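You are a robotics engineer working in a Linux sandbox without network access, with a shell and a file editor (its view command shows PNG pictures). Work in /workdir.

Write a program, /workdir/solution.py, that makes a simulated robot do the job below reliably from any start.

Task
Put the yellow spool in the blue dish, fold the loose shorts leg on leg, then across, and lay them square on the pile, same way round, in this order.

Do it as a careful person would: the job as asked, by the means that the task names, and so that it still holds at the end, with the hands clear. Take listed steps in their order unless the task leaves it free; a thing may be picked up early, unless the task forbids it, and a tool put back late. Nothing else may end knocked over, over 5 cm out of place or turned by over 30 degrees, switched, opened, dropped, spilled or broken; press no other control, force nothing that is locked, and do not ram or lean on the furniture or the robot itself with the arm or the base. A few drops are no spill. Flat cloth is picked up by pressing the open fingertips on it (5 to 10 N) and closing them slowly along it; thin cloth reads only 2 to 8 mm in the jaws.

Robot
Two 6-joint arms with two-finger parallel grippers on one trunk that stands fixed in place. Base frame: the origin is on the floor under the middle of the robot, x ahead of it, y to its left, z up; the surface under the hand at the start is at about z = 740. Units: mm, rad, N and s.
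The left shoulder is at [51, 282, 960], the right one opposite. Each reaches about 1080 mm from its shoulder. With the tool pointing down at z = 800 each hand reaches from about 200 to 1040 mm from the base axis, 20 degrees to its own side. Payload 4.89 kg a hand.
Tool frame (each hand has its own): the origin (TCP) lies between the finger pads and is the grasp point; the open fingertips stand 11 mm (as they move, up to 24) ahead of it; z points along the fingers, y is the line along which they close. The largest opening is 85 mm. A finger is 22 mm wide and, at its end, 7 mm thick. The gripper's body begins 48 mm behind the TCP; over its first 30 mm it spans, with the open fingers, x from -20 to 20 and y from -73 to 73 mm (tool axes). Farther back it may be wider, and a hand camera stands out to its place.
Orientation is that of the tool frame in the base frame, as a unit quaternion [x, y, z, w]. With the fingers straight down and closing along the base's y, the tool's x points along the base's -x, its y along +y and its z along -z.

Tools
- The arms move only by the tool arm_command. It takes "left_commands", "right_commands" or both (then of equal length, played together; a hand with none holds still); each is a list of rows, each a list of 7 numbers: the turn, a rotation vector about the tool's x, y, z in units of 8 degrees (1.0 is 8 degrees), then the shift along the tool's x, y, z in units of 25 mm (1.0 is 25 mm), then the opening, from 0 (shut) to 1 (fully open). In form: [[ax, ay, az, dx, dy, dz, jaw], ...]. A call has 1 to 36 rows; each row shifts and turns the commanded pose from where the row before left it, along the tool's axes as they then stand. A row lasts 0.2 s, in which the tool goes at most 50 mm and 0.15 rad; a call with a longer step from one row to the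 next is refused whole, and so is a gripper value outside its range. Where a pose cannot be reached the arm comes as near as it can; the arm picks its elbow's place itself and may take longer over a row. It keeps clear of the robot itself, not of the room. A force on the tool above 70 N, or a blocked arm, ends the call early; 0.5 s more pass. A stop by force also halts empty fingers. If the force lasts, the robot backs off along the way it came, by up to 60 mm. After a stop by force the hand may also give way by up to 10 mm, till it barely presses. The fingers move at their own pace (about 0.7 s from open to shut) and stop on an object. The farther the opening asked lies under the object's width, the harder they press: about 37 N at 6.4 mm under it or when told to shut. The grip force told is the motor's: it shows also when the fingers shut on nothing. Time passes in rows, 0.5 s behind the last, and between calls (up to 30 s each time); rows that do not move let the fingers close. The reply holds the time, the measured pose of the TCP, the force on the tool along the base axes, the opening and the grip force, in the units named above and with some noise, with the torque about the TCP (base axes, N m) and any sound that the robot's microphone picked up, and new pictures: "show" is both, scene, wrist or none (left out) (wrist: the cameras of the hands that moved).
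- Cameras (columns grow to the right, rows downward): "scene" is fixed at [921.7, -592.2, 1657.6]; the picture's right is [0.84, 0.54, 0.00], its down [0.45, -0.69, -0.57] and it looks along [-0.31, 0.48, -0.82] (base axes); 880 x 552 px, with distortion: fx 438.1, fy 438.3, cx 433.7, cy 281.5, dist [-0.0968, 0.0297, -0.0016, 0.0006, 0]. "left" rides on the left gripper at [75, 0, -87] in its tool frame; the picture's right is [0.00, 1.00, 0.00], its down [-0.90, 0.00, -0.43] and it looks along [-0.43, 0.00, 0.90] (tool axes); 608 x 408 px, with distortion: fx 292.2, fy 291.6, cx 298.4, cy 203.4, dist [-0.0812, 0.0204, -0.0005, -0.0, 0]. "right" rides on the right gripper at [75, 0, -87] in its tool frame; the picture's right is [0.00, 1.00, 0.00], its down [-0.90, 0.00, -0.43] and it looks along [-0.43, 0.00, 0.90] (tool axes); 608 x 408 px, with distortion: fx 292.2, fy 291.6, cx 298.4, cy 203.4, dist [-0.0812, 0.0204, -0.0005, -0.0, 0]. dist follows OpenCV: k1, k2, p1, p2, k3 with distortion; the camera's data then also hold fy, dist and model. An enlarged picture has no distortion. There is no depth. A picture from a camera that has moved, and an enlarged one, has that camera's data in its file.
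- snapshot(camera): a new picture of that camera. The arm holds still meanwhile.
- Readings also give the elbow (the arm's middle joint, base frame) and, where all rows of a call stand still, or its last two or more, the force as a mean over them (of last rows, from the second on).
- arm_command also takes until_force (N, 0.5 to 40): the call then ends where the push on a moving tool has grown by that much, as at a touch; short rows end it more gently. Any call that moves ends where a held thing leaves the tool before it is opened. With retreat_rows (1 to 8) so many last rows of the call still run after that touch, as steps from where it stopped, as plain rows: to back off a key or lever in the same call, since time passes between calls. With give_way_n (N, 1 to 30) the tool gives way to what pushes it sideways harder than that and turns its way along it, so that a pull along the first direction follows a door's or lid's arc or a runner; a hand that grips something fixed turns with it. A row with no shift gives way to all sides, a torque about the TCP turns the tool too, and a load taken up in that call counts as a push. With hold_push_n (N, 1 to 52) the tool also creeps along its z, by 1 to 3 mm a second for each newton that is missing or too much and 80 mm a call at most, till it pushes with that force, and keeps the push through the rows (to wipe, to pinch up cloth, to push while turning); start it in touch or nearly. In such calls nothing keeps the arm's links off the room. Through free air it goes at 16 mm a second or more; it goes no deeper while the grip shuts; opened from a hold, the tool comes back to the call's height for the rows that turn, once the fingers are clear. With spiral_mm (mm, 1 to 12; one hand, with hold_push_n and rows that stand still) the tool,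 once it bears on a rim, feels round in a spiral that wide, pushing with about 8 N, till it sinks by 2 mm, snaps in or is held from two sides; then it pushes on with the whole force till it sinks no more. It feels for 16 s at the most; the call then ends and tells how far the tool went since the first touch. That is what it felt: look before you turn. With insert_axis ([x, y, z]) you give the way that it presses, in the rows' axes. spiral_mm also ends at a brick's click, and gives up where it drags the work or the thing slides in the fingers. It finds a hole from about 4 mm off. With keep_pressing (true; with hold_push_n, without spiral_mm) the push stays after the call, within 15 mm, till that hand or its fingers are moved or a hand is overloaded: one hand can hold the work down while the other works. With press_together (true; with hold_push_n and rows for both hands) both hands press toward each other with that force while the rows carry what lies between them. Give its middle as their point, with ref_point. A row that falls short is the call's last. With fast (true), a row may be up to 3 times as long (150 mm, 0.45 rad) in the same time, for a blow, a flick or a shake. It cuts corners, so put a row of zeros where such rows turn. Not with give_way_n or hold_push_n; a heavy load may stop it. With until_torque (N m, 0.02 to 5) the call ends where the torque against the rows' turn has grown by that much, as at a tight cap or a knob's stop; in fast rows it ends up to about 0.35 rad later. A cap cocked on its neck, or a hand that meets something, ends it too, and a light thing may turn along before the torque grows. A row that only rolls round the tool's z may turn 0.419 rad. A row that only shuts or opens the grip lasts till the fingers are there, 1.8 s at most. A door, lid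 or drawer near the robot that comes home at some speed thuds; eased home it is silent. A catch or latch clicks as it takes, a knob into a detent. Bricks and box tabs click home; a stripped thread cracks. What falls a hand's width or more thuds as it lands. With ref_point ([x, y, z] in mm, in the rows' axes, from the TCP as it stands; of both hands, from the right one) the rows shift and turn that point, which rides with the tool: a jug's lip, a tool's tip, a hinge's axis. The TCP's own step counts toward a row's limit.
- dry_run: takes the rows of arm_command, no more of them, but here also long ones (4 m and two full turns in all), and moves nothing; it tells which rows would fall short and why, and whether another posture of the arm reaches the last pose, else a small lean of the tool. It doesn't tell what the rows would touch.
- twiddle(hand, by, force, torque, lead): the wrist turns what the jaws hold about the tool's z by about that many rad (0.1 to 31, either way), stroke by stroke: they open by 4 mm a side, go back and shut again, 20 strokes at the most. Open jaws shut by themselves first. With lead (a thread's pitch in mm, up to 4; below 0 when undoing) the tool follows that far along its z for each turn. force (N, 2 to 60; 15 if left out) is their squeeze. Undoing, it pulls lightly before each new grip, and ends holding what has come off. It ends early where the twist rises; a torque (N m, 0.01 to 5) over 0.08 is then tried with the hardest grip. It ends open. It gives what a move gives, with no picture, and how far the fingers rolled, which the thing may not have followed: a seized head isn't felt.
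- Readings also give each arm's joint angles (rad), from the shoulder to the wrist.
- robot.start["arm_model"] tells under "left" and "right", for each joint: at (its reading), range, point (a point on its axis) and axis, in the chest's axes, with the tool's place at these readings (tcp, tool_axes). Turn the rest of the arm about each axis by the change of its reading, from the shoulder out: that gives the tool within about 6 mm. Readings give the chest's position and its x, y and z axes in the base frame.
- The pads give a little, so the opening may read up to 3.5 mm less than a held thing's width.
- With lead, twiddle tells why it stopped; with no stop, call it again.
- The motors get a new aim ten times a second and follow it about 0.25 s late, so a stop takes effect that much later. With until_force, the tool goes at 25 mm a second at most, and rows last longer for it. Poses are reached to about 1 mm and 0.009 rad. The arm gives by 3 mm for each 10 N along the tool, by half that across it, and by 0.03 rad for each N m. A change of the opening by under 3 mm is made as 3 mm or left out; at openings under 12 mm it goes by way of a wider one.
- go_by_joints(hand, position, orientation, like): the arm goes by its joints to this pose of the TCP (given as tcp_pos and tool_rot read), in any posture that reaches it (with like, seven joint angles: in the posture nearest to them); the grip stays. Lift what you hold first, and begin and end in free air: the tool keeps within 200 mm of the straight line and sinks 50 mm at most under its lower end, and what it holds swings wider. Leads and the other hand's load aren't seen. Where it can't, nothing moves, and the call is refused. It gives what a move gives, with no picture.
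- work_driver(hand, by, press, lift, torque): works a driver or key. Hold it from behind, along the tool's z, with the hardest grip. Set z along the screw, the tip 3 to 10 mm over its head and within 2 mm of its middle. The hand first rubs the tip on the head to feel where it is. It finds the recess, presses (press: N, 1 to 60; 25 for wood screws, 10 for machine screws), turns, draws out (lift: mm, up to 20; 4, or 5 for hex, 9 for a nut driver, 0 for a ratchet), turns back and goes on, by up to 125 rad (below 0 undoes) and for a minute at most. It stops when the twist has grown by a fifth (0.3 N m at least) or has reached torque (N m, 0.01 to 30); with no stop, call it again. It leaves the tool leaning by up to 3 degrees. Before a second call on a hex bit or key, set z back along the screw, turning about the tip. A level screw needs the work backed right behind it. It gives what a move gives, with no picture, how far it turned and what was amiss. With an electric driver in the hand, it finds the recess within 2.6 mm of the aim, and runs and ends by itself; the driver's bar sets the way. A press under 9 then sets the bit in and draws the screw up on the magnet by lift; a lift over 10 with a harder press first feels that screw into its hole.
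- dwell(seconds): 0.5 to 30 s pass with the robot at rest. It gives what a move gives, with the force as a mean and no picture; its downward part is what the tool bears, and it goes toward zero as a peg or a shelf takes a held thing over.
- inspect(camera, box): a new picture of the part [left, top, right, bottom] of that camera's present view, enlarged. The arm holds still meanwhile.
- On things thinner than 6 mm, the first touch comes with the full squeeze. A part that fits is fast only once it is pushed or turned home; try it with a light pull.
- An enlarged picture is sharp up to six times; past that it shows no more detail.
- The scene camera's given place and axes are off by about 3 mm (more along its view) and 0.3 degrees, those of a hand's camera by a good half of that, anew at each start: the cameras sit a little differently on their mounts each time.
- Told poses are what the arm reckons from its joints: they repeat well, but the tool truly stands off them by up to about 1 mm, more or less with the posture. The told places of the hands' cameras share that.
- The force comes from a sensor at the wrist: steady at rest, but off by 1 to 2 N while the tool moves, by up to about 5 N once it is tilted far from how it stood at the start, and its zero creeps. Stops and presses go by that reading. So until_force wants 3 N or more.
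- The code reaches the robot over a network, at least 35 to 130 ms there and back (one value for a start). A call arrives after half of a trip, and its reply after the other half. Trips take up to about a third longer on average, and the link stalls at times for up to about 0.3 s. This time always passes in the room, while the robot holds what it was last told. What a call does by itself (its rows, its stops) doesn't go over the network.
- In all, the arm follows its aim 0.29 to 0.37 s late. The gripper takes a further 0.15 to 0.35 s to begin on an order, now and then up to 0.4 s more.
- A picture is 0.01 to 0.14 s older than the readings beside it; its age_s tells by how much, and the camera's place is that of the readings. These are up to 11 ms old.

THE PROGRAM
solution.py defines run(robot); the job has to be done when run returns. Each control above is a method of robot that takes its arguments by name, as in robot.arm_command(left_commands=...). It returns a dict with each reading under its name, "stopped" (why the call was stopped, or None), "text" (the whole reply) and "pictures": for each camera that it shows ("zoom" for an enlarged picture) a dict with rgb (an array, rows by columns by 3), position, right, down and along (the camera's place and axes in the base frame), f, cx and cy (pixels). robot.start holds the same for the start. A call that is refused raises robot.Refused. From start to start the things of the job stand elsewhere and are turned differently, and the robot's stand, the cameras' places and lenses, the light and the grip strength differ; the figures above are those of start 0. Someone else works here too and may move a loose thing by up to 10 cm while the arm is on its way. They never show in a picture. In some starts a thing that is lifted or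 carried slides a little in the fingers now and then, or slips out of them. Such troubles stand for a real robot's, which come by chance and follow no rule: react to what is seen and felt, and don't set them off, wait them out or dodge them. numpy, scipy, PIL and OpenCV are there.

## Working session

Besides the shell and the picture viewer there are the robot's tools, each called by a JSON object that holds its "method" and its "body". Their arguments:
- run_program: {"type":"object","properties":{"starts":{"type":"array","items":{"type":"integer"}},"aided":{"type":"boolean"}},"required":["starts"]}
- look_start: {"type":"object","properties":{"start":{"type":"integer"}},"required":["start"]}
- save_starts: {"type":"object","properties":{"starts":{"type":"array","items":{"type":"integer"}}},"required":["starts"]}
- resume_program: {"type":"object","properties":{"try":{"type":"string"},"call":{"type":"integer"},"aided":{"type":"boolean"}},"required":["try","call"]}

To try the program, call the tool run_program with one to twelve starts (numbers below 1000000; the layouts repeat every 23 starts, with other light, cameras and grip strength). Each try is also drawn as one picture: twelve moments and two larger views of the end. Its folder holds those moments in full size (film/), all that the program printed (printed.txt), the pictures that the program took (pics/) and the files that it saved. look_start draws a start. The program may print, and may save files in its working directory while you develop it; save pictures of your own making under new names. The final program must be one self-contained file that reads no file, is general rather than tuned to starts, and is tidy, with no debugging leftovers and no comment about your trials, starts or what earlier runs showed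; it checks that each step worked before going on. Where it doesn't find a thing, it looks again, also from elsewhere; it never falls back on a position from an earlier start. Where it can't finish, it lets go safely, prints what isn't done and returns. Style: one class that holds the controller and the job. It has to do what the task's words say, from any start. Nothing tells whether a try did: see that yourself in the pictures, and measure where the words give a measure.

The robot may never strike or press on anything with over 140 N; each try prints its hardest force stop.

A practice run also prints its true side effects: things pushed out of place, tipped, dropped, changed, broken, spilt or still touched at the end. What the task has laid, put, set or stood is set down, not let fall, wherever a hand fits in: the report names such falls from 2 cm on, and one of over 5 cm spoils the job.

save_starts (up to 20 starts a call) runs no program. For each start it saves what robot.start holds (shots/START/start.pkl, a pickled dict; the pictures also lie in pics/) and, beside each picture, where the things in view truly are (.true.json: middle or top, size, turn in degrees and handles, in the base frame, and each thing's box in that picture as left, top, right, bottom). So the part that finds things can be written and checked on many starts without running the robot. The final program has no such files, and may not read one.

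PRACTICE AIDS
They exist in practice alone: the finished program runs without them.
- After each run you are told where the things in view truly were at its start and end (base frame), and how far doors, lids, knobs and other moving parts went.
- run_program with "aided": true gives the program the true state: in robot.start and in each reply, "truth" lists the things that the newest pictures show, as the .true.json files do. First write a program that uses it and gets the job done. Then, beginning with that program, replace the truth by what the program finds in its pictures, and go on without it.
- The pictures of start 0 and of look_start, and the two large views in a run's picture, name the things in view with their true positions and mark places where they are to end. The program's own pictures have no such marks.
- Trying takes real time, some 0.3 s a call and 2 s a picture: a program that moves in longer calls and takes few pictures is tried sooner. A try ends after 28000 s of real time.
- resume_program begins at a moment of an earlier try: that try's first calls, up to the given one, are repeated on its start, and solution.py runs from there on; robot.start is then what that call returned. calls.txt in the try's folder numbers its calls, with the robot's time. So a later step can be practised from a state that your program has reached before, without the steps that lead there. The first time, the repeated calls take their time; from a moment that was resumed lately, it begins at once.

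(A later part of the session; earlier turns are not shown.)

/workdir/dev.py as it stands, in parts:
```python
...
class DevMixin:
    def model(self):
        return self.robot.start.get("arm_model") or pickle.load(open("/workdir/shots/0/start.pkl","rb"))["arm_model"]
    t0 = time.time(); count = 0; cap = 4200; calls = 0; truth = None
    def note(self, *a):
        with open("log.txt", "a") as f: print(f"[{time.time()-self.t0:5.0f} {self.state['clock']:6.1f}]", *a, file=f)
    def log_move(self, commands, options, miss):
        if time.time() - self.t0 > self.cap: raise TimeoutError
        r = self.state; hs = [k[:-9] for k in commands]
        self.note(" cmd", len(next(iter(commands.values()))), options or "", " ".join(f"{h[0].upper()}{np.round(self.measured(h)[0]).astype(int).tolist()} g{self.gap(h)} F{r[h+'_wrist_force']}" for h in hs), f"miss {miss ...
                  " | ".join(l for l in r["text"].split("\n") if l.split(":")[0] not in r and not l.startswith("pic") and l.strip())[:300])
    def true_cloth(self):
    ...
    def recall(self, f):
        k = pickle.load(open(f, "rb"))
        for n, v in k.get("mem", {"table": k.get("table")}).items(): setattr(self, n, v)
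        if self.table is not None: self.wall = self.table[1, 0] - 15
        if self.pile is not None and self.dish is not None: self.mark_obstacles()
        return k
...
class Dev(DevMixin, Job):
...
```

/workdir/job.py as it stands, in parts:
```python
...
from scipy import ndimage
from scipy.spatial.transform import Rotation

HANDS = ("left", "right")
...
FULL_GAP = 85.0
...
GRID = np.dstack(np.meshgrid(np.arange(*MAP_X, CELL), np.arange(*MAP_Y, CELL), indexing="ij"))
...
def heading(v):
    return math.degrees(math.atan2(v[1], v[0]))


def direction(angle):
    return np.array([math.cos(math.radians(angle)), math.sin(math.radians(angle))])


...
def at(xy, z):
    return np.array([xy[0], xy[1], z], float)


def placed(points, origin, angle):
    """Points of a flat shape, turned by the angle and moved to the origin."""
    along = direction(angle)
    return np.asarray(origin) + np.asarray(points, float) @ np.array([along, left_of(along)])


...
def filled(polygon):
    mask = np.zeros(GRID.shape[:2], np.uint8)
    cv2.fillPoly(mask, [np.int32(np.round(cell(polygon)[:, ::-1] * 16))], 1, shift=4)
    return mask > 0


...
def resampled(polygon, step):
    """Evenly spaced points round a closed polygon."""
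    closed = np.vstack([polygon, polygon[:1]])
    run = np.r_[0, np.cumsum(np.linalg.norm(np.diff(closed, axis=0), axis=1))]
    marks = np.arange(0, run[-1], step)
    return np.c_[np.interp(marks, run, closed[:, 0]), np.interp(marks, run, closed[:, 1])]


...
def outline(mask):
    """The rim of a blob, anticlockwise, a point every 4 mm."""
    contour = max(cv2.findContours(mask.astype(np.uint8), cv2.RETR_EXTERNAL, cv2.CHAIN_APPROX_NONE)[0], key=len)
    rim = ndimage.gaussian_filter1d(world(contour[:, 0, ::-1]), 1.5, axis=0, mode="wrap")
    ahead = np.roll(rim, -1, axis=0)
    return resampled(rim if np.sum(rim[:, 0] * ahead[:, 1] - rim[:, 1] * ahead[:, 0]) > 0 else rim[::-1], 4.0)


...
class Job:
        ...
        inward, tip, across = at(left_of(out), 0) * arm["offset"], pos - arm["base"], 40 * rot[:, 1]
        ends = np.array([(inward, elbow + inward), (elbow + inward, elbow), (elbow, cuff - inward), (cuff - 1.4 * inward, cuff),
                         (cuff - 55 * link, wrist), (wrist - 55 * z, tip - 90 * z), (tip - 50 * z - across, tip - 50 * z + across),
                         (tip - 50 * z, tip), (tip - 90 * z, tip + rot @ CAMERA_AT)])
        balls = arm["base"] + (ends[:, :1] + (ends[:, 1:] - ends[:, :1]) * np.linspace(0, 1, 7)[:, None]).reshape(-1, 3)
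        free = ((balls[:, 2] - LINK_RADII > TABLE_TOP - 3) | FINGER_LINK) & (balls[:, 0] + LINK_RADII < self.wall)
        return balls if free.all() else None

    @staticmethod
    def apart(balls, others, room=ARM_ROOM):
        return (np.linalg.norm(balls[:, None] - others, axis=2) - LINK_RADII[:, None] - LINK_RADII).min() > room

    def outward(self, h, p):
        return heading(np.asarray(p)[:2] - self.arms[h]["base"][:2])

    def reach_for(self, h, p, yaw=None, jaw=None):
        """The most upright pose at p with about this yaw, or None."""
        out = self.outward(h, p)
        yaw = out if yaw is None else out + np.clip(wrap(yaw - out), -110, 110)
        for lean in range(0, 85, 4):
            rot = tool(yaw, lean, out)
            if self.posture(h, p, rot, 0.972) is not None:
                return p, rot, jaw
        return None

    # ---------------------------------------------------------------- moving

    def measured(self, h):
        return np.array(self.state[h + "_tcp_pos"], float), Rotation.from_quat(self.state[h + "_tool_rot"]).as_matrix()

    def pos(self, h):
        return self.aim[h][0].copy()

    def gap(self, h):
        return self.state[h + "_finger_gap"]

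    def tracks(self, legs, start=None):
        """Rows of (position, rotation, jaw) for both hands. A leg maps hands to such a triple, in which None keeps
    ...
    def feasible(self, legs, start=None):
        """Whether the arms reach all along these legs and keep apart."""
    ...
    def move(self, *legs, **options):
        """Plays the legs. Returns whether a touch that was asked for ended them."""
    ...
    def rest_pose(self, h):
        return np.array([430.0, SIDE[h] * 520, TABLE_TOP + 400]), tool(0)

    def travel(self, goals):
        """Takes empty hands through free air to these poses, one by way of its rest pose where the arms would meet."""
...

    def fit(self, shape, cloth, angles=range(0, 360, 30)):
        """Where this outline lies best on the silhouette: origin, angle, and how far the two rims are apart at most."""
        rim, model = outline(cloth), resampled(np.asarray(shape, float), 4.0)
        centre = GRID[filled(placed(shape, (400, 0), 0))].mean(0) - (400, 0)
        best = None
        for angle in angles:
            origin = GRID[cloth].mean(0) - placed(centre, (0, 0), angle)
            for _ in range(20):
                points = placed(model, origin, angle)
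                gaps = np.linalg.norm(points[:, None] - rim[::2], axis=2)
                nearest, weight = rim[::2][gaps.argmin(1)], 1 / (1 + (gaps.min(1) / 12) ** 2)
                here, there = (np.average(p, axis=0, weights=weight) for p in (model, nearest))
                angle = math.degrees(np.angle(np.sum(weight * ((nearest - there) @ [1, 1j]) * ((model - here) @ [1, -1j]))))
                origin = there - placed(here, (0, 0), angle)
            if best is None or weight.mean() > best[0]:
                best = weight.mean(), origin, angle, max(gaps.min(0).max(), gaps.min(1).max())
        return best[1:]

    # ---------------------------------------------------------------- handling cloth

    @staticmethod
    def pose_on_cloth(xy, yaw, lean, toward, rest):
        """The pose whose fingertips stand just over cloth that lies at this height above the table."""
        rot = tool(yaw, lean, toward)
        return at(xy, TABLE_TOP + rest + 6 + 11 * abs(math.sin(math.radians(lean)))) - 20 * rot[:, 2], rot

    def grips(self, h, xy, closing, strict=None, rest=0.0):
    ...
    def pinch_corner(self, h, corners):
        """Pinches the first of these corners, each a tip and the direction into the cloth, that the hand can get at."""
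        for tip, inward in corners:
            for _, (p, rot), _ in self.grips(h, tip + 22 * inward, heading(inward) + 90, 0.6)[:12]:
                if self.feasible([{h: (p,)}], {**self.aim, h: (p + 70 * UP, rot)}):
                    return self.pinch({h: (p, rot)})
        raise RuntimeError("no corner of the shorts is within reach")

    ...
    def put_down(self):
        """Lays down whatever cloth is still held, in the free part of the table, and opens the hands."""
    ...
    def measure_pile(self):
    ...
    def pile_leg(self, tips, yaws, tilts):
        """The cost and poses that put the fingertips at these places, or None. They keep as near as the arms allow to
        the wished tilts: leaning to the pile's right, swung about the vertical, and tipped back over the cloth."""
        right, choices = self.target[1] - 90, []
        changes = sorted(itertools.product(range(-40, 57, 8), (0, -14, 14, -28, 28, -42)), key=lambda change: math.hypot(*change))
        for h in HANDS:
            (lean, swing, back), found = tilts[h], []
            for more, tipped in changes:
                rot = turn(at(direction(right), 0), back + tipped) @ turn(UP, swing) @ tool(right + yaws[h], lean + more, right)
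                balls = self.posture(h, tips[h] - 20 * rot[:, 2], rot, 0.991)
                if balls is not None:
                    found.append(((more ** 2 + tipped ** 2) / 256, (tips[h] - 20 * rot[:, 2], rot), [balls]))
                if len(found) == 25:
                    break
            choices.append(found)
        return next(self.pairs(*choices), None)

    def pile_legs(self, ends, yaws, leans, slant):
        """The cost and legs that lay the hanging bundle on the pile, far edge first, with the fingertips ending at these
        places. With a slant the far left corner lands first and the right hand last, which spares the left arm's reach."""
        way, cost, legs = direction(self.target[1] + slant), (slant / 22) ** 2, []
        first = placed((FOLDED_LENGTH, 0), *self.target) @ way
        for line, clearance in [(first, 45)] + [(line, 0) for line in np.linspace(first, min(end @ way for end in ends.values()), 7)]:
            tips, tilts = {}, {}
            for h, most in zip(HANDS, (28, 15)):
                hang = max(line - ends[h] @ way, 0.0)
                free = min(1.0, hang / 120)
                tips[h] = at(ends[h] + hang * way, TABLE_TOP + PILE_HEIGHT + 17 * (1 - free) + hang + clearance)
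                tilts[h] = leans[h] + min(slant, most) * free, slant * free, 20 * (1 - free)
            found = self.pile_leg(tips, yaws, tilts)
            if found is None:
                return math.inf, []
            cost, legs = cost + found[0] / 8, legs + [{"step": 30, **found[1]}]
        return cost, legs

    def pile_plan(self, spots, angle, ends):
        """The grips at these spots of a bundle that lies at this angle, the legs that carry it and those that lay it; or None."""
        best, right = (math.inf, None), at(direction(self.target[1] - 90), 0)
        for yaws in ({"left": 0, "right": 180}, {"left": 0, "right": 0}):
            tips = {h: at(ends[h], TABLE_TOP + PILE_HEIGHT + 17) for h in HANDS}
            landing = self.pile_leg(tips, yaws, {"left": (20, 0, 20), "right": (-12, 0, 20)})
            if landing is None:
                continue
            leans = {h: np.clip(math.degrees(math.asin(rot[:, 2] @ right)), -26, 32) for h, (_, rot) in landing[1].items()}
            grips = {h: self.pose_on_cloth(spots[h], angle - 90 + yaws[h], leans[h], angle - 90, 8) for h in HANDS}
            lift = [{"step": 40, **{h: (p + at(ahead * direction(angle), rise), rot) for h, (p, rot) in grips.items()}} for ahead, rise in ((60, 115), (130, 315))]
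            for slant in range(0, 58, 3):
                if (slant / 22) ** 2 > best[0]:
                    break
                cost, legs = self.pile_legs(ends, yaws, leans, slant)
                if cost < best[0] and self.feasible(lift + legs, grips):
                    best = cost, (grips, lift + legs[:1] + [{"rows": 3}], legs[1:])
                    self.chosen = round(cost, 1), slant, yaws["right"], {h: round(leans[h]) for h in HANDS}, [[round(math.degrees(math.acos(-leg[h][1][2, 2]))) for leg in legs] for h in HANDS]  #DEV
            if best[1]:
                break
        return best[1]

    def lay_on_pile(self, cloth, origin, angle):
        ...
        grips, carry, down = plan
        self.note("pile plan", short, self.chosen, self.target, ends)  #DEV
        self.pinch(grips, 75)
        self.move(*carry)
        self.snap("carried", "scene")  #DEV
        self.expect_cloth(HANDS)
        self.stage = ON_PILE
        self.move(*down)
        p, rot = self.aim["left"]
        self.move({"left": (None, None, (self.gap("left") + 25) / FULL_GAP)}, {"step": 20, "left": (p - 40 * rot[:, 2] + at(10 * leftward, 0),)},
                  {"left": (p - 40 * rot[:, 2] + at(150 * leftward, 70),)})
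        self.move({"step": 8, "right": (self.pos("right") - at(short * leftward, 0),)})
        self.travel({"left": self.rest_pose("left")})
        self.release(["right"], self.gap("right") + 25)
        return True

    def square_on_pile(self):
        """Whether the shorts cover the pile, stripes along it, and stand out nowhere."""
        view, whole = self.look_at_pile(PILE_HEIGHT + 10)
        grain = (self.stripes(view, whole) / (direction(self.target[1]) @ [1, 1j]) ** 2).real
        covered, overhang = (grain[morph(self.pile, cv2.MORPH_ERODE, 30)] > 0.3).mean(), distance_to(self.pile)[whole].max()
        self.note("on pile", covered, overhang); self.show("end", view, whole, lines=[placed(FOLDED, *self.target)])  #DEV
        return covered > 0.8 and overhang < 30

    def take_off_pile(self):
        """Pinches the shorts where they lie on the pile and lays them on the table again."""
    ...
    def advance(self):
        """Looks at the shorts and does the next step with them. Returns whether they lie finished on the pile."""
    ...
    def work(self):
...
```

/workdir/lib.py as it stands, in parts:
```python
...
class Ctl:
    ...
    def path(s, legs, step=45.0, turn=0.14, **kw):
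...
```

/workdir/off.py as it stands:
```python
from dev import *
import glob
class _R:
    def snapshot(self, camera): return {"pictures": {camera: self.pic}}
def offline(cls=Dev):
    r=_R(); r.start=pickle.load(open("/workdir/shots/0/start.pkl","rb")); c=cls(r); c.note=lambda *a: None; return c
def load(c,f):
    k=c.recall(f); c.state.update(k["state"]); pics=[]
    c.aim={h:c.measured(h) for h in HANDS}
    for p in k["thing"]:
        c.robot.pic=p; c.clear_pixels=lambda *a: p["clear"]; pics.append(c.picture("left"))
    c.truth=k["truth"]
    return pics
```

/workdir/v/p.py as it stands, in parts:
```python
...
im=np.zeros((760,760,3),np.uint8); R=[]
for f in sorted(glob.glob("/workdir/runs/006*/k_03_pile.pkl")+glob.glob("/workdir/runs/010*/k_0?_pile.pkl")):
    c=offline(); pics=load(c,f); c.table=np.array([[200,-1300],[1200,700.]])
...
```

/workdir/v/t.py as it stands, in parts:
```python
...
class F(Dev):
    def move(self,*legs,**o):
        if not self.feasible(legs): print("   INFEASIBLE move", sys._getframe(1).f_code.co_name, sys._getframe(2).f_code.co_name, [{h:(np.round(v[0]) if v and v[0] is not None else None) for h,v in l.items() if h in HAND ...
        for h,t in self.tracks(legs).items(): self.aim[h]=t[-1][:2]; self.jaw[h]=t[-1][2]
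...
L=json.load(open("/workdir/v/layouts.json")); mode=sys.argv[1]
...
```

```bash
cd /workdir && python3 - <<'E'
s=open('job.py').read()
def rep(a,b,n=1):
    global s
    assert s.count(a)==n,(a,s.count(a)); s=s.replace(a,b)
rep('''({"left": 0, "right": 180}, {"left": 0, "right": 0})''','''({"left": 0, "right": 0}, {"left": 0, "right": 180})''')
rep('''        p, rot = self.aim["left"]
        self.move({"left": (None, None, (self.gap("left") + 25) / FULL_GAP)}, {"step": 20, "left": (p - 40 * rot[:, 2] + at(10 * leftward, 0),)},
                  {"left": (p - 40 * rot[:, 2] + at(150 * leftward, 70),)})
        self.move({"step": 8, "right": (self.pos("right") - at(short * leftward, 0),)})
        self.travel({"left": self.rest_pose("left")})
''','''        p, rot = self.aim["left"]
        ways = [[{"left": (None, None, (self.gap("left") + 25) / FULL_GAP)}, {"step": 20, "left": (p - 40 * rot[:, 2] + at(ahead / 4 * direction(angle), 5),)},
                 {"left": (p - 40 * rot[:, 2] + at(150 * leftward + ahead * direction(angle), 70),)}, {"left": self.rest_pose("left")}] for ahead in (0, 40, 80)]
        self.move(*next((legs for legs in ways if self.feasible(legs)), ways[1]))
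        self.move({"step": 8, "right": (self.pos("right") - at(short * leftward, 0),)})
''')
open('job.py','w').write(s)
E
python3 v/t.py pile 2>&1 | cut -c1-130 | grep -v "  t "|grep -v "^[0-9]" ; cat > v/dbg.py <<'E'
import sys,os; sys.path.insert(0,"/workdir")
from off import *
c=offline(); L=json.load(open("/workdir/v/layouts.json")); c.wall=2000
l=L["18"]; A=l["angle"]; O=placed((-1,14),l["origin"],A); c.target=(O,A)
ends={h:placed((28,v),O,A) for h,v in (("left",-20),("right",-232))}
for y in (0,180):
  for sl in (0,10,20):
    cost,legs=c.pile_legs(ends,{"left":0,"right":y},{"left":32,"right":-12},sl); print(y,sl,cost,[c.feasible([b],a) for a,b in zip(legs,legs[1:])])
  print(c.pile_leg({h:at(ends[h],789) for h in HANDS},{"left":0,"right":y},{"left": (20, 0, 20), "right": (-12, 0, 20)}))
E
python3 v/dbg.py
```

```text
     pile plan 0 (0.6, 15, 0, {'left': 20, 'right': -12}, [[51, 43, 35, 35, 32, 29, 28, 28], [3, 3, 3, 3, 3, 4, 13, 23]]) (array([
     pile plan 0 (0.3, 0, 0, {'left': 32, 'right': -12}, [[32, 32, 32, 32, 32, 33, 32, 48], [12, 12, 12, 12, 12, 14, 18, 23]]) (ar
     pile plan 25 (8.0, 54, 0, {'left': 32, 'right': -12}, [[60, 60, 63, 62, 55, 55, 55, 55], [3, 3, 3, 3, 3, 4, 11, 23]]) (array(
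     pile plan 0 (0.6, 6, 0, {'left': 32, 'right': -12}, [[38, 38, 38, 38, 38, 37, 49, 58], [6, 6, 6, 6, 6, 9, 16, 23]]) (array([ 
     pile plan 0 (0.5, 12, 0, {'left': 20, 'right': -12}, [[48, 40, 32, 32, 30, 28, 28, 28], [8, 0, 0, 0, 0, 4, 14, 23]]) (array([
     pile plan 0 (0.1, 6, 0, {'left': 28, 'right': -12}, [[42, 42, 34, 34, 34, 33, 33, 34], [6, 6, 6, 6, 6, 9, 16, 23]]) (array([ 
     pile plan 0 (1.0, 18, 0, {'left': 20, 'right': -12}, [[59, 52, 46, 38, 34, 29, 28, 28], [3, 3, 3, 3, 3, 3, 12, 23]]) (array([
     pile plan 15 (1.9, 27, 0, {'left': 32, 'right': -12}, [[67, 59, 59, 57, 48, 52, 51, 51], [3, 3, 3, 3, 3, 3, 11, 23]]) (array(
     pile plan 0 (0.5, 12, 0, {'left': 20, 'right': -12}, [[48, 37, 32, 32, 30, 28, 28, 28], [0, 0, 0, 0, 0, 4, 14, 23]]) (array([
     pile plan 0 (0.4, 12, 0, {'left': 20, 'right': -12}, [[40, 40, 32, 32, 30, 28, 28, 28], [0, 0, 0, 0, 0, 4, 14, 23]]) (array([
     pile plan 20 (2.1, 15, 0, {'left': 32, 'right': -12}, [[55, 55, 47, 47, 52, 52, 56, 56], [3, 3, 3, 3, 3, 10, 13, 23]]) (array
     pile plan 0 (3.3, 39, 0, {'left': 28, 'right': -12}, [[65, 65, 56, 51, 40, 34, 34, 34], [3, 3, 3, 3, 3, 3, 10, 23]]) (array([
     pile plan 0 (0.1, 0, 0, {'left': 32, 'right': -12}, [[32, 32, 32, 32, 32, 33, 42, 44], [12, 12, 12, 12, 12, 14, 18, 23]]) (ar
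     pile plan 0 (0.1, 6, 0, {'left': 20, 'right': -12}, [[26, 26, 26, 26, 26, 25, 27, 28], [6, 6, 6, 6, 6, 9, 16, 23]]) (array([ 
     pile plan 0 (1.6, 27, 0, {'left': 20, 'right': -12}, [[54, 55, 47, 46, 37, 29, 28, 28], [3, 3, 3, 3, 3, 3, 11, 23]]) (array([
     pile plan 0 (0.8, 15, 0, {'left': 20, 'right': -12}, [[51, 43, 35, 35, 32, 29, 21, 21], [3, 3, 3, 3, 3, 4, 13, 23]]) (array([
     pile plan 0 (0.1, 3, 0, {'left': 20, 'right': -12}, [[31, 31, 23, 23, 23, 24, 26, 28], [9, 9, 9, 9, 9, 11, 17, 23]]) (array([
     pile plan 0 (5.4, 48, 0, {'left': 28, 'right': -12}, [[64, 64, 56, 47, 44, 43, 43, 43], [23, 16, 3, 3, 3, 3, 10, 23]]) (array
   ERR AssertionError() 31
     pile plan 0 (1.0, 18, 0, {'left': 20, 'right': -12}, [[52, 54, 46, 38, 34, 29, 28, 28], [3, 3, 3, 3, 3, 3, 12, 23]]) (array([
     pile plan 0 (0.5, 12, 0, {'left': 20, 'right': -12}, [[45, 37, 32, 32, 30, 28, 28, 28], [0, 0, 0, 0, 0, 4, 14, 23]]) (array([
     pile plan 0 (0.1, 0, 0, {'left': 28, 'right': -12}, [[28, 28, 28, 28, 28, 29, 31, 29], [12, 12, 12, 12, 12, 14, 18, 23]]) (ar
     pile plan 20 (3.5, 36, 0, {'left': 32, 'right': -12}, [[60, 60, 60, 54, 59, 56, 56, 56], [11, 3, 3, 3, 3, 3, 11, 23]]) (array
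0 0 0.982421875 [True, True, True, True, True, True, False]
0 10 1.8277053202479339 [True, True, True, True, True, True, False]
0 20 inf []
None
180 0 0.982421875 [True, True, True, True, True, True, False]
180 10 1.8589553202479339 [True, True, True, True, True, True, False]
180 20 3.3928525309917354 [True, True, True, True, True, True, False]
None
```

```bash
cd /workdir && python3 - <<'E'
s=open('job.py').read()
def rep(a,b,n=1):
    global s
    assert s.count(a)==n,(a,s.count(a)); s=s.replace(a,b)
rep("if len(found) == 25:","if len(found) == 45:")
rep("def pile_legs(self, ends, yaws, leans, slant):","def pile_legs(self, ends, yaws, leans, backs, slant):")
rep("slant * free, 20 * (1 - free)","slant * free, backs[h] * (1 - free)")
rep("best, right = (math.inf, None), at(direction(self.target[1] - 90), 0)","best, ahead, right = (math.inf, None), at(direction(self.target[1]), 0), at(direction(self.target[1] - 90), 0)")
rep('''            grips = {h: self.pose_on_cloth(''','''            backs = {h: min(heading((-rot[2, 2], rot[:, 2] @ ahead)), 20) for h, (_, rot) in landing[1].items()}
            grips = {h: self.pose_on_cloth(''')
rep('''(p + at(ahead * direction(angle), rise), rot) for h, (p, rot) in grips.items()}} for ahead, rise in ((60, 115), (130, 315))]''','''(p + at(run * direction(angle), rise), rot) for h, (p, rot) in grips.items()}} for run, rise in ((60, 115), (130, 315))]''')
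rep("self.pile_legs(ends, yaws, leans, slant)","self.pile_legs(ends, yaws, leans, backs, slant)")
rep("{h: round(leans[h]) for h in HANDS},","[(round(leans[h]), round(backs[h])) for h in HANDS],")
open('job.py','w').write(s)
E
python3 v/t.py all 2>&1 | cut -c1-190 
```

```text
0 [[348.0, -950.0], [1106.0, 648.0]]
     hems True
     fold [623. 150.] -75 32 {'left': (array([813., 100., 766.]), 0, 0), 'right': (array([512., 102., 766.]), 0, 0)}
     fold [523.   0.] 0 32 {'left': (array([534.,  93., 766.]), -75, 0), 'right': (array([584., -93., 766.]), -255, 0)}
     pile plan 0 (0.6, 15, 0, [(20, 20), (-12, 20)], [[51, 43, 35, 35, 32, 29, 28, 28], [3, 3, 3, 3, 3, 4, 13, 23]]) (array([ 439.9, -473.6]), 6.0) {'left': array([ 469.9, -490.6]), 'right':
  t 2.1
1 [[196.0, -950.0], [954.0, 698.0]]
     hems True
     fold [596. 150.] -75 32 {'left': (array([811., 100., 766.]), 0, 0), 'right': (array([510., 102., 766.]), 0, 0)}
     fold [521.   0.] 0 32 {'left': (array([507.,  95., 766.]), -75, 0), 'right': (array([557., -93., 766.]), -255, 0)}
     pile plan 0 (0.0, 0, 0, [(28, -8), (-12, 20)], [[28, 28, 28, 28, 28, 28, 29, 29], [12, 12, 12, 12, 12, 14, 18, 23]]) (array([ 283.3, -409.8]), 8.0) {'left': array([ 313.8, -425.7]), 'ri
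  t 1.7
2 [[248.0, -950.0], [1006.0, 600.0]]
     hems True
     fold [598. 150.] -75 32 {'left': (array([813., 100., 766.]), 0, 0), 'right': (array([512., 102., 766.]), 0, 0)}
     fold [523.   0.] 0 32 {'left': (array([509.,  95., 766.]), -75, 0), 'right': (array([559., -93., 766.]), -255, 0)}
     pile plan 25 (8.0, 54, 0, [(32, 20), (-12, 20)], [[60, 60, 63, 62, 55, 55, 55, 55], [3, 3, 3, 3, 3, 4, 11, 23]]) (array([ 579.5, -510.4]), -23.0) {'left': array([ 597.5, -539.8]), 'righ
  t 2.0
3 [[190.0, -950.0], [948.0, 694.0]]
     hems True
     fold [615. 150.] -75 32 {'left': (array([830., 100., 766.]), 0, 0), 'right': (array([533., 102., 766.]), 0, 0)}
     fold [515.   0.] 0 32 {'left': (array([524.,  93., 766.]), -75, 0), 'right': (array([575., -96., 766.]), -255, 0)}
     pile plan 0 (0.1, 0, 0, [(32, 6), (-12, 20)], [[32, 32, 32, 32, 32, 32, 32, 41], [12, 12, 12, 12, 12, 14, 18, 23]]) (array([ 279.5, -397.7]), 12.0) {'left': array([ 311. , -411.5]), 'ri
  t 1.9
4 [[350.0, -950.0], [1108.0, 742.0]]
     hems True
     fold [625. 175.] -75 32 {'left': (array([815., 100., 766.]), 0, 0), 'right': (array([514., 102., 766.]), 0, 0)}
     fold [525.   0.] 0 32 {'left': (array([536., 117., 766.]), -75, 0), 'right': (array([586., -69., 766.]), -255, 0)}
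     pile plan 0 (0.5, 12, 0, [(20, 20), (-12, 20)], [[48, 40, 32, 32, 30, 28, 28, 28], [8, 0, 0, 0, 0, 4, 14, 23]]) (array([ 537.5, -422.2]), 16.0) {'left': array([ 569.9, -433.7]), 'right'
  t 2.4
5 [[296.0, -950.0], [1054.0, 648.0]]
     hems True
     fold [596. 150.] -75 32 {'left': (array([811., 100., 766.]), 0, 0), 'right': (array([510., 102., 766.]), 0, 0)}
     fold [521.   0.] 0 32 {'left': (array([507.,  95., 766.]), -75, 0), 'right': (array([557., -93., 766.]), -255, 0)}
     pile plan 0 (0.1, 6, 0, [(28, 20), (-12, 20)], [[42, 42, 34, 34, 34, 33, 33, 34], [6, 6, 6, 6, 6, 9, 16, 23]]) (array([ 404.6, -430.2]), 7.0) {'left': array([ 434.8, -446.7]), 'right': 
  t 2.1
6 [[296.0, -950.0], [1054.0, 598.0]]
     hems True
     fold [596. 150.] -75 32 {'left': (array([811., 100., 766.]), 0, 0), 'right': (array([510., 102., 766.]), 0, 0)}
     fold [521.   0.] 0 32 {'left': (array([507.,  95., 766.]), -75, 0), 'right': (array([557., -93., 766.]), -255, 0)}
     pile plan 0 (1.0, 18, 0, [(20, 20), (-12, 20)], [[59, 52, 46, 38, 34, 29, 28, 28], [3, 3, 3, 3, 3, 3, 12, 23]]) (array([ 420.5, -485. ]), -6.0) {'left': array([ 446.3, -507.8]), 'right'
  t 2.1
7 [[394.0, -950.0], [1152.0, 404.0]]
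     hems True
     fold [669. 225.] -75 32 {'left': (array([859., 100., 766.]), 0, 0), 'right': (array([558., 102., 766.]), 0, 0)}
     fold [519.   0.] 0 32 {'left': (array([580., 167., 766.]), -75, 0), 'right': (array([630., -19., 766.]), -255, 0)}
     pile plan 15 (1.9, 27, 0, [(32, 20), (-12, 20)], [[67, 59, 59, 57, 48, 52, 51, 51], [3, 3, 3, 3, 3, 3, 11, 23]]) (array([ 455.7, -569.7]), -1.0) {'left': array([ 483.3, -590.2]), 'right
  t 3.6
8 [[296.0, -950.0], [1054.0, 652.0]]
     hems True
     fold [596. 225.] -75 32 {'left': (array([811., 200., 766.]), 0, 0), 'right': (array([510., 202., 766.]), 0, 0)}
     fold [546. 100.] 0 32 {'left': (array([507., 169., 766.]), -75, 0), 'right': (array([557., -19., 766.]), -255, 0)}
     pile plan 0 (0.5, 12, 0, [(20, 20), (-12, 20)], [[48, 37, 32, 32, 30, 28, 28, 28], [0, 0, 0, 0, 0, 4, 14, 23]]) (array([ 506.3, -387.1]), 5.0) {'left': array([ 537. , -404.5]), 'right':
  t 2.5
9 [[396.0, -950.0], [1154.0, 648.0]]
     hems True
     fold [671. 225.] -75 32 {'left': (array([861., 100., 766.]), 0, 0), 'right': (array([560., 102., 766.]), 0, 0)}
     fold [521.   0.] 0 32 {'left': (array([582., 167., 766.]), -75, 0), 'right': (array([632., -19., 766.]), -255, 0)}
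     pile plan 0 (0.4, 12, 0, [(20, 20), (-12, 20)], [[40, 40, 32, 32, 30, 28, 28, 28], [0, 0, 0, 0, 0, 4, 14, 23]]) (array([ 487.7, -335.7]), -1.0) {'left': array([ 515.3, -356.2]), 'right'
  t 2.4
10 [[246.0, -950.0], [1004.0, 446.0]]
     hems True
     fold [596. 150.] -75 32 {'left': (array([811., 100., 766.]), 0, 0), 'right': (array([510., 102., 766.]), 0, 0)}
     fold [521.   0.] 0 32 {'left': (array([507.,  95., 766.]), -75, 0), 'right': (array([557., -93., 766.]), -255, 0)}
     pile plan 20 (1.2, 15, 0, [(32, -8), (-12, 20)], [[55, 55, 47, 47, 50, 52, 56, 56], [3, 3, 3, 3, 3, 4, 13, 23]]) (array([ 323. , -626.5]), 9.0) {'left': array([ 353.8, -641.9]), 'right'
  t 2.4
11 [[246.0, -950.0], [1004.0, 648.0]]
     hems True
     fold [596. 150.] -75 32 {'left': (array([811., 100., 766.]), 0, 0), 'right': (array([510., 102., 766.]), 0, 0)}
     fold [521.   0.] 0 32 {'left': (array([507.,  95., 766.]), -75, 0), 'right': (array([557., -93., 766.]), -255, 0)}
     pile plan 0 (3.3, 39, 0, [(28, 20), (-12, 20)], [[65, 65, 56, 51, 40, 34, 34, 34], [3, 3, 3, 3, 3, 3, 10, 23]]) (array([ 539.9, -455.7]), -21.0) {'left': array([ 558.9, -484.4]), 'right
  t 2.1
12 [[194.0, -950.0], [952.0, 648.0]]
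     hems True
     fold [619. 150.] -75 32 {'left': (array([809., 100., 766.]), 0, 0), 'right': (array([508., 102., 766.]), 0, 0)}
     fold [519.   0.] 0 32 {'left': (array([530.,  93., 766.]), -75, 0), 'right': (array([580., -93., 766.]), -255, 0)}
     pile plan 0 (0.1, 0, 0, [(32, 20), (-12, 20)], [[32, 32, 32, 32, 32, 33, 42, 44], [12, 12, 12, 12, 12, 14, 18, 23]]) (array([ 277.7, -370.7]), -1.0) {'left': array([ 305.3, -391.2]), 'r
  t 1.9
13 [[346.0, -950.0], [1104.0, 648.0]]
     hems True
     fold [621. 150.] -75 32 {'left': (array([811., 100., 766.]), 0, 0), 'right': (array([510., 102., 766.]), 0, 0)}
     fold [521.   0.] 0 32 {'left': (array([532.,  93., 766.]), -75, 0), 'right': (array([582., -93., 766.]), -255, 0)}
     pile plan 0 (0.1, 6, 0, [(20, 20), (-12, 20)], [[26, 26, 26, 26, 26, 25, 27, 28], [6, 6, 6, 6, 6, 9, 16, 23]]) (array([ 424.6, -342.2]), 7.0) {'left': array([ 454.8, -358.7]), 'right': 
  t 2.0
14 [[346.0, -950.0], [1104.0, 648.0]]
     hems True
     fold [621. 150.] -75 32 {'left': (array([811., 100., 766.]), 0, 0), 'right': (array([510., 102., 766.]), 0, 0)}
     fold [521.   0.] 0 32 {'left': (array([532.,  93., 766.]), -75, 0), 'right': (array([582., -93., 766.]), -255, 0)}
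     pile plan 0 (1.6, 27, 0, [(20, 20), (-12, 20)], [[54, 55, 47, 46, 37, 29, 28, 28], [3, 3, 3, 3, 3, 3, 11, 23]]) (array([ 513.3, -455.1]), -8.0) {'left': array([ 538.2, -478.8]), 'right'
  t 2.1
15 [[196.0, -950.0], [954.0, 648.0]]
     hems True
     fold [596. 150.] -75 32 {'left': (array([811., 100., 766.]), 0, 0), 'right': (array([510., 102., 766.]), 0, 0)}
     fold [521.   0.] 0 32 {'left': (array([507.,  95., 766.]), -75, 0), 'right': (array([557., -93., 766.]), -255, 0)}
     pile plan 0 (0.6, 15, 0, [(20, 6), (-12, 20)], [[51, 43, 35, 35, 31, 25, 21, 21], [3, 3, 3, 3, 3, 4, 13, 23]]) (array([ 346.2, -459.4]), -10.0) {'left': array([ 370.3, -483.9]), 'right'
  t 2.3
16 [[346.0, -950.0], [1104.0, 648.0]]
     hems True
     fold [621. 150.] -75 32 {'left': (array([811., 100., 766.]), 0, 0), 'right': (array([510., 102., 766.]), 0, 0)}
     fold [521.   0.] 0 32 {'left': (array([532.,  93., 766.]), -75, 0), 'right': (array([582., -93., 766.]), -255, 0)}
     pile plan 0 (0.1, 3, 0, [(20, 20), (-12, 20)], [[31, 31, 23, 23, 23, 24, 26, 28], [9, 9, 9, 9, 9, 11, 17, 23]]) (array([ 452.4, -224. ]), -7.0) {'left': array([ 477.7, -247.3]), 'right'
  t 2.0
17 [[444.0, -950.0], [1202.0, 646.0]]
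     hems True
     fold [694. 275.] -70 32 {'left': (array([909., 201., 766.]), -5, 0), 'right': (array([613., 227., 766.]), -5, 0)}
     fold [469. 125.] 0 32 {'left': (array([615., 218., 766.]), -75, 0), 'right': (array([665.,  29., 766.]), -255, 0)}
     pile plan 0 (5.4, 48, 0, [(28, 20), (-12, 20)], [[64, 64, 56, 47, 44, 43, 43, 43], [23, 16, 3, 3, 3, 3, 10, 23]]) (array([ 696.5, -386.6]), -14.0) {'left': array([ 718.8, -412.7]), 'rig
  t 2.0
18 [[196.0, -950.0], [954.0, 648.0]]
     hems True
     fold [596. 150.] -75 32 {'left': (array([811., 100., 766.]), 0, 0), 'right': (array([510., 102., 766.]), 0, 0)}
     fold [521.   0.] 0 32 {'left': (array([507.,  95., 766.]), -75, 0), 'right': (array([557., -93., 766.]), -255, 0)}
     pile plan 0 (0.0, 3, 0, [(20, -22), (-12, 20)], [[23, 23, 23, 23, 23, 23, 27, 29], [9, 9, 9, 9, 9, 11, 17, 23]]) (array([ 270.5, -448.7]), 12.0) {'left': array([ 302. , -462.5]), 'right
  t 2.1
19 [[296.0, -950.0], [1054.0, 648.0]]
     hems True
     fold [596. 150.] -75 32 {'left': (array([811., 100., 766.]), 0, 0), 'right': (array([510., 102., 766.]), 0, 0)}
     fold [521.   0.] 0 32 {'left': (array([507.,  95., 766.]), -75, 0), 'right': (array([557., -93., 766.]), -255, 0)}
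     pile plan 0 (1.0, 18, 0, [(20, 20), (-12, 20)], [[52, 54, 46, 38, 34, 29, 28, 28], [3, 3, 3, 3, 3, 3, 12, 23]]) (array([ 465.7, -442.1]), -5.0) {'left': array([ 491.8, -464.4]), 'right'
  t 2.3
20 [[346.0, -950.0], [1104.0, 648.0]]
     hems True
     fold [621. 150.] -75 32 {'left': (array([811., 100., 766.]), 0, 0), 'right': (array([510., 102., 766.]), 0, 0)}
     fold [521.   0.] 0 32 {'left': (array([532.,  93., 766.]), -75, 0), 'right': (array([582., -93., 766.]), -255, 0)}
     pile plan 0 (0.5, 12, 0, [(20, 20), (-12, 20)], [[45, 37, 32, 32, 30, 28, 28, 28], [0, 0, 0, 0, 0, 4, 14, 23]]) (array([ 513.4, -226.3]), -19.0) {'left': array([ 533.3, -254.3]), 'right
  t 2.3
21 [[196.0, -950.0], [954.0, 650.0]]
     hems True
     fold [596. 150.] -75 32 {'left': (array([811., 100., 766.]), 0, 0), 'right': (array([510., 102., 766.]), 0, 0)}
     fold [521.   0.] 0 32 {'left': (array([507.,  95., 766.]), -75, 0), 'right': (array([557., -93., 766.]), -255, 0)}
     pile plan 0 (0.0, 0, 0, [(28, 6), (-12, 20)], [[28, 28, 28, 28, 28, 28, 28, 29], [12, 12, 12, 12, 12, 14, 18, 23]]) (array([ 308.3, -367.1]), 5.0) {'left': array([ 338. , -384.6]), 'rig
  t 1.9
22 [[348.0, -950.0], [1106.0, 600.0]]
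     hems True
     fold [623. 150.] -75 32 {'left': (array([813., 100., 766.]), 0, 0), 'right': (array([512., 102., 766.]), 0, 0)}
     fold [523.   0.] 0 32 {'left': (array([534.,  93., 766.]), -75, 0), 'right': (array([584., -93., 766.]), -255, 0)}
     pile plan 20 (3.5, 36, 0, [(32, 20), (-12, 20)], [[60, 60, 60, 54, 59, 56, 56, 56], [11, 3, 3, 3, 3, 3, 11, 23]]) (array([ 583.4, -514.5]), -2.0) {'left': array([ 610.6, -535.5]), 'righ
  t 2.1
```

```bash
cd /workdir && cat > v/smoke.py <<'E'
import sys; sys.path.insert(0,"/workdir")
from off import *
os.chdir("/tmp")
class F(Dev):
    def move(self,*legs,**o):
        if not self.feasible(legs): print("   INFEASIBLE move", sys._getframe(1).f_code.co_name, sys._getframe(2).f_code.co_name)
        for h,t in self.tracks(legs).items(): self.aim[h]=t[-1][:2]; self.jaw[h]=t[-1][2]
    show=keep=peek=snap=lambda *a,**k: None
    def gap(self,h): return 10
    def measured(self,h): return self.aim[h] if hasattr(self,"aim") else super().measured(h)
    def stretch(self,m): return m-50
def use(c,f):
    o=offline(); pics=load(o,f); it=itertools.cycle(pics); c.picture=lambda h: next(it); return pics
c=offline(F); c.recall("/workdir/runs/010_start0/k_34_look.pkl"); c.note=lambda *a: print("   ",*a)
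use(c,"/workdir/runs/010_start0/k_04_pile.pkl"); c.measure_pile(); print(c.target); print("bare",c.square_on_pile())
for f in ("020_start0/k_11_laid","021_start0/k_07_laid","023_start0/k_07_laid","010_start0/k_39_end"):
    use(c,"/workdir/runs/"+f+".pkl"); print(f,c.square_on_pile())
c.take_off_pile(); c.put_down(); c.jaw={h:0.0 for h in HANDS}; c.put_down()
for n,k,st in ((0,"34",3),(1,"34",3),(7,"35",3),(0,"25",2),(1,"25",2),(7,"26",2),(0,"16",1),(1,"16",1),(7,"17",1),(1,"13",0)):
    f=f"/workdir/runs/010_start{n}/k_{k}_look.pkl"; c.recall(f); use(c,f); c.stage=st; c.measure_pile=lambda: None; c.take_tail=lambda h,way: c.pinch_corner(h,[(c.pos(OTHER[h])[:2]-450*way,way)])
    print(n,k); c.advance(); print("   ->",c.stage)
E
python3 v/smoke.py 2>&1 | cut -c1-170
```

```text
    fit 9 [ 445.4 -468.7] 4.596230513758539 misfit 8.07264053739979 area 70952.0
(array([ 445.4, -468.7]), 4.596230513758539)
    on pile 0.5591418264666793 0.0
bare False
    on pile 0.6220808809569015 117.968994
020_start0/k_11_laid False
    on pile 0.9984811087905828 23.5752
021_start0/k_07_laid True
    on pile 1.0 28.0
023_start0/k_07_laid True
    on pile 0.9839567116005317 140.0
010_start0/k_39_end False
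0 34
    fit 9 [516.5 130.7] 2.3885220961527676 misfit 20.375994301203153 area 72248.0
    pile plan 0 (0.7, 18, 0, [(20, 20), (-12, 20)], [[46, 46, 38, 38, 34, 29, 28, 28], [3, 3, 3, 3, 3, 3, 12, 23]]) (array([ 446.6, -475.4]), 3.270792708334355) {'left': 
   -> 4
1 34
    fit 9 [515.7 133.4] 0.9694844682350141 misfit 14.363988013627237 area 72296.0
    pile plan 0 (0.0, 3, 0, [(20, -8), (-12, 20)], [[31, 23, 23, 23, 23, 22, 21, 21], [9, 9, 9, 9, 9, 11, 17, 23]]) (array([ 288.1, -411.9]), 5.465756291740317) {'left': 
   -> 4
7 35
    fit 9 [520.2 136.3] -0.8845569973069115 misfit 18.26649284833391 area 71444.0
    pile plan 10 (2.1, 27, 0, [(32, 20), (-12, 20)], [[67, 67, 59, 58, 49, 53, 56, 56], [3, 3, 3, 3, 3, 3, 11, 23]]) (array([ 467.2, -563.6]), -0.4702202453784959) {'left
   -> 4
0 25
    fit 13 [865.9  74.2] -169.19776066479807 misfit 24.364595590805944 area 109960.0
    fold [523.   0.] 0 32 {'left': (array([602.,  -5., 766.]), -79, 0), 'right': (array([ 638., -195.,  766.]), -259, 0)}
   -> 3
1 25
    fit 13 [769.2 195.8] -165.66648085258964 misfit 19.606278380650377 area 109304.0
    fold [525.   0.] 0 32 {'left': (array([509., 106., 766.]), -76, 0), 'right': (array([560., -92., 766.]), -256, 0)}
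   -> 3
7 26
    fit 13 [813.8 266.8] -157.946922864638 misfit 28.253792825466867 area 114924.0
    fold [517.   0.] 0 32 {'left': (array([568., 144., 766.]), -68, 0), 'right': (array([645., -47., 766.]), -248, 0)}
   -> 3
0 16
    fit 23 [859.1  91.3] -167.76040936763997 misfit 19.697722901660782 area 213556.0
    bridge 314.0350324787637 39
    fold [623. 150.] -75 32 {'left': (array([833.,  93., 766.]), 12, 0), 'right': (array([552.,  28., 766.]), 12, 0)}
   -> 2
1 16
    fit 23 [842.7  99.2] -179.69630148101479 misfit 21.318857525604354 area 213536.0
    bridge 302.11549938608624 38
    fold [625. 150.] -75 32 {'left': (array([818.,  96., 766.]), 0, 0), 'right': (array([541., 102., 766.]), 0, 0)}
   -> 2
7 17
    fit 23 [872.   87.5] 177.85371381142068 misfit 32.20271585417623 area 202340.0
    edges [('seam', np.float64(1.24), [[889.0, 250.0], [419.0, 374.0]]), ('waist', np.float64(0.97), [[870.0, -68.0], [889.0, 250.0]]), ('seam', np.float64(0.93), [[401.0
    lay [442.  75.] 0 span 590
   -> 0
1 13
    fit 23 [635.7 336.6] -124.92619777639705 misfit 236.64880475261367 area 175520.0
    edges [('waist', np.float64(1.26), [[680.0, -109.0], [776.0, 236.0]]), ('seam', np.float64(1.0), [[227.0, -132.0], [680.0, -109.0]]), ('seam', np.float64(0.91), [[776
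    lay [825. 100.] 0 span 287
   -> 1
```

```bash
cd /workdir && python3 - <<'E'
s=open('job.py').read()
a=s.index("    def fit("); b=s.index("    # ---------------------------------------------------------------- handling cloth")
s=s[:a]+'''    @staticmethod
    def fit(shape, cloth):
        """Where this outline lies best on the silhouette: origin, angle, and how far the two rims are apart at most."""
        rim, model = resampled(outline(cloth), 1.0), resampled(shape, 6.0)
        tree, centre, best = cKDTree(rim), GRID[filled(placed(shape, (400, 0), 0))].mean(0) - (400, 0), None
        for angle in range(0, 360, 30):
            origin = GRID[cloth].mean(0) - placed(centre, (0, 0), angle)
            for _ in range(40):
                gaps, nearest = tree.query(placed(model, origin, angle))
                weight = 1 / (1 + (gaps / 12) ** 2)
                here, there = (np.average(p, axis=0, weights=weight) for p in (model, rim[nearest]))
                angle = math.degrees(np.angle(np.sum(weight * ((rim[nearest] - there) @ [1, 1j]) * ((model - here) @ [1, -1j]))))
                origin = there - placed(here, (0, 0), angle)
            if best is None or weight.mean() > best[0]:
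                best = weight.mean(), origin, angle, max(gaps.max(), cKDTree(placed(model, origin, angle)).query(rim)[0].max())
        return best[1:]

'''+s[b:]
s=s.replace("from scipy.spatial.transform","from scipy.spatial import cKDTree\nfrom scipy.spatial.transform")
open('job.py','w').write(s)
E
python3 v/p.py | cut -c1-16,60-200 | tail -17; time python3 v/smoke.py 2>&1 | grep " fit" | cut -c1-170
```

```text
006_start10/k_ [ 150.0 [-132.4  148.8] -0.1 5
006_start12/k_ [ 150.0 [-129.9  149.3] 0.2 7
006_start17/k_ [ 150.0 [-131.4  149.5] 0.1 7
006_start19/k_ [ 150.0 [-129.2  151.3] -0.4 7
006_start2/k_0 [ 152.0 [-130.5  152.1] -0.2 6
006_start21/k_ [ 150.0 [-131.2  149.6] 0.0 6
006_start22/k_ [ 152.0 [-130.9  152.1] -0.4 6
006_start3/k_0 [ 151.0 [-134.8  151.1] -0.1 7
006_start6/k_0 [ 149.0 [-132.7  148.9] -0.2 6
006_start7/k_0 [ 154.0 [-133.2  154.3] -0.6 6
006_start8/k_0 [ 154.0 [-130.   154.2] -0.3 6
010_start0/k_0 [ 152.0 [-129.1  152. ] -0.2 7
010_start1/k_0 [ 150.0 [-131.5  150.3] 0.1 7
010_start10/k_ [ 150.0 [-132.2  149.3] -0.2 5
010_start6/k_0 [ 149.0 [-133.5  149.4] -0.3 6
010_start7/k_0 [ 155.0 [-133.5  154.4] -0.5 6
010_start8/k_0 [ 155.0 [-130.8  154.3] -0.3 6
    fit 9 [ 442.7 -472.3] 5.798169579025463 misfit 6.5475556930395085 area 70952.0
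    fit 9 [515.8 130. ] 2.5508437910532806 misfit 20.782918222543294 area 72248.0
    fit 9 [514.3 131.8] 1.4975274246094992 misfit 13.747210551341842 area 72296.0
    fit 9 [520.  135.9] -0.7851832164508027 misfit 17.453195812487156 area 71444.0
    fit 13 [864.9  75.3] -168.850818329648 misfit 23.22933960998808 area 109960.0
    fit 13 [768.2 197.2] -165.15597739455254 misfit 16.869699385265456 area 109304.0
    fit 13 [816.7 265.4] -158.6694096689355 misfit 26.319392046188458 area 114924.0
    fit 23 [857.3 100.2] -165.95125990222047 misfit 23.081549224621348 area 213556.0
    fit 23 [843.4 100.3] -179.52975042345074 misfit 21.194552937020145 area 213536.0
    fit 23 [872.   87.6] 177.69719351319523 misfit 33.18923235491085 area 202340.0
    fit 23 [633.9 338. ] -124.50534813883912 misfit 235.95188428603092 area 175520.0
real	0m10.224s
user	0m10.308s
sys	0m0.377s
```

```bash
cd /workdir && sed -i 's/cap = 4200/cap = 7500/' dev.py && cat > solution.py <<'E'
import sys
sys.path.insert(0, "/workdir")
from dev import *
def run(robot):
    Dev(robot).work()
E
```

```text
(no output)
```

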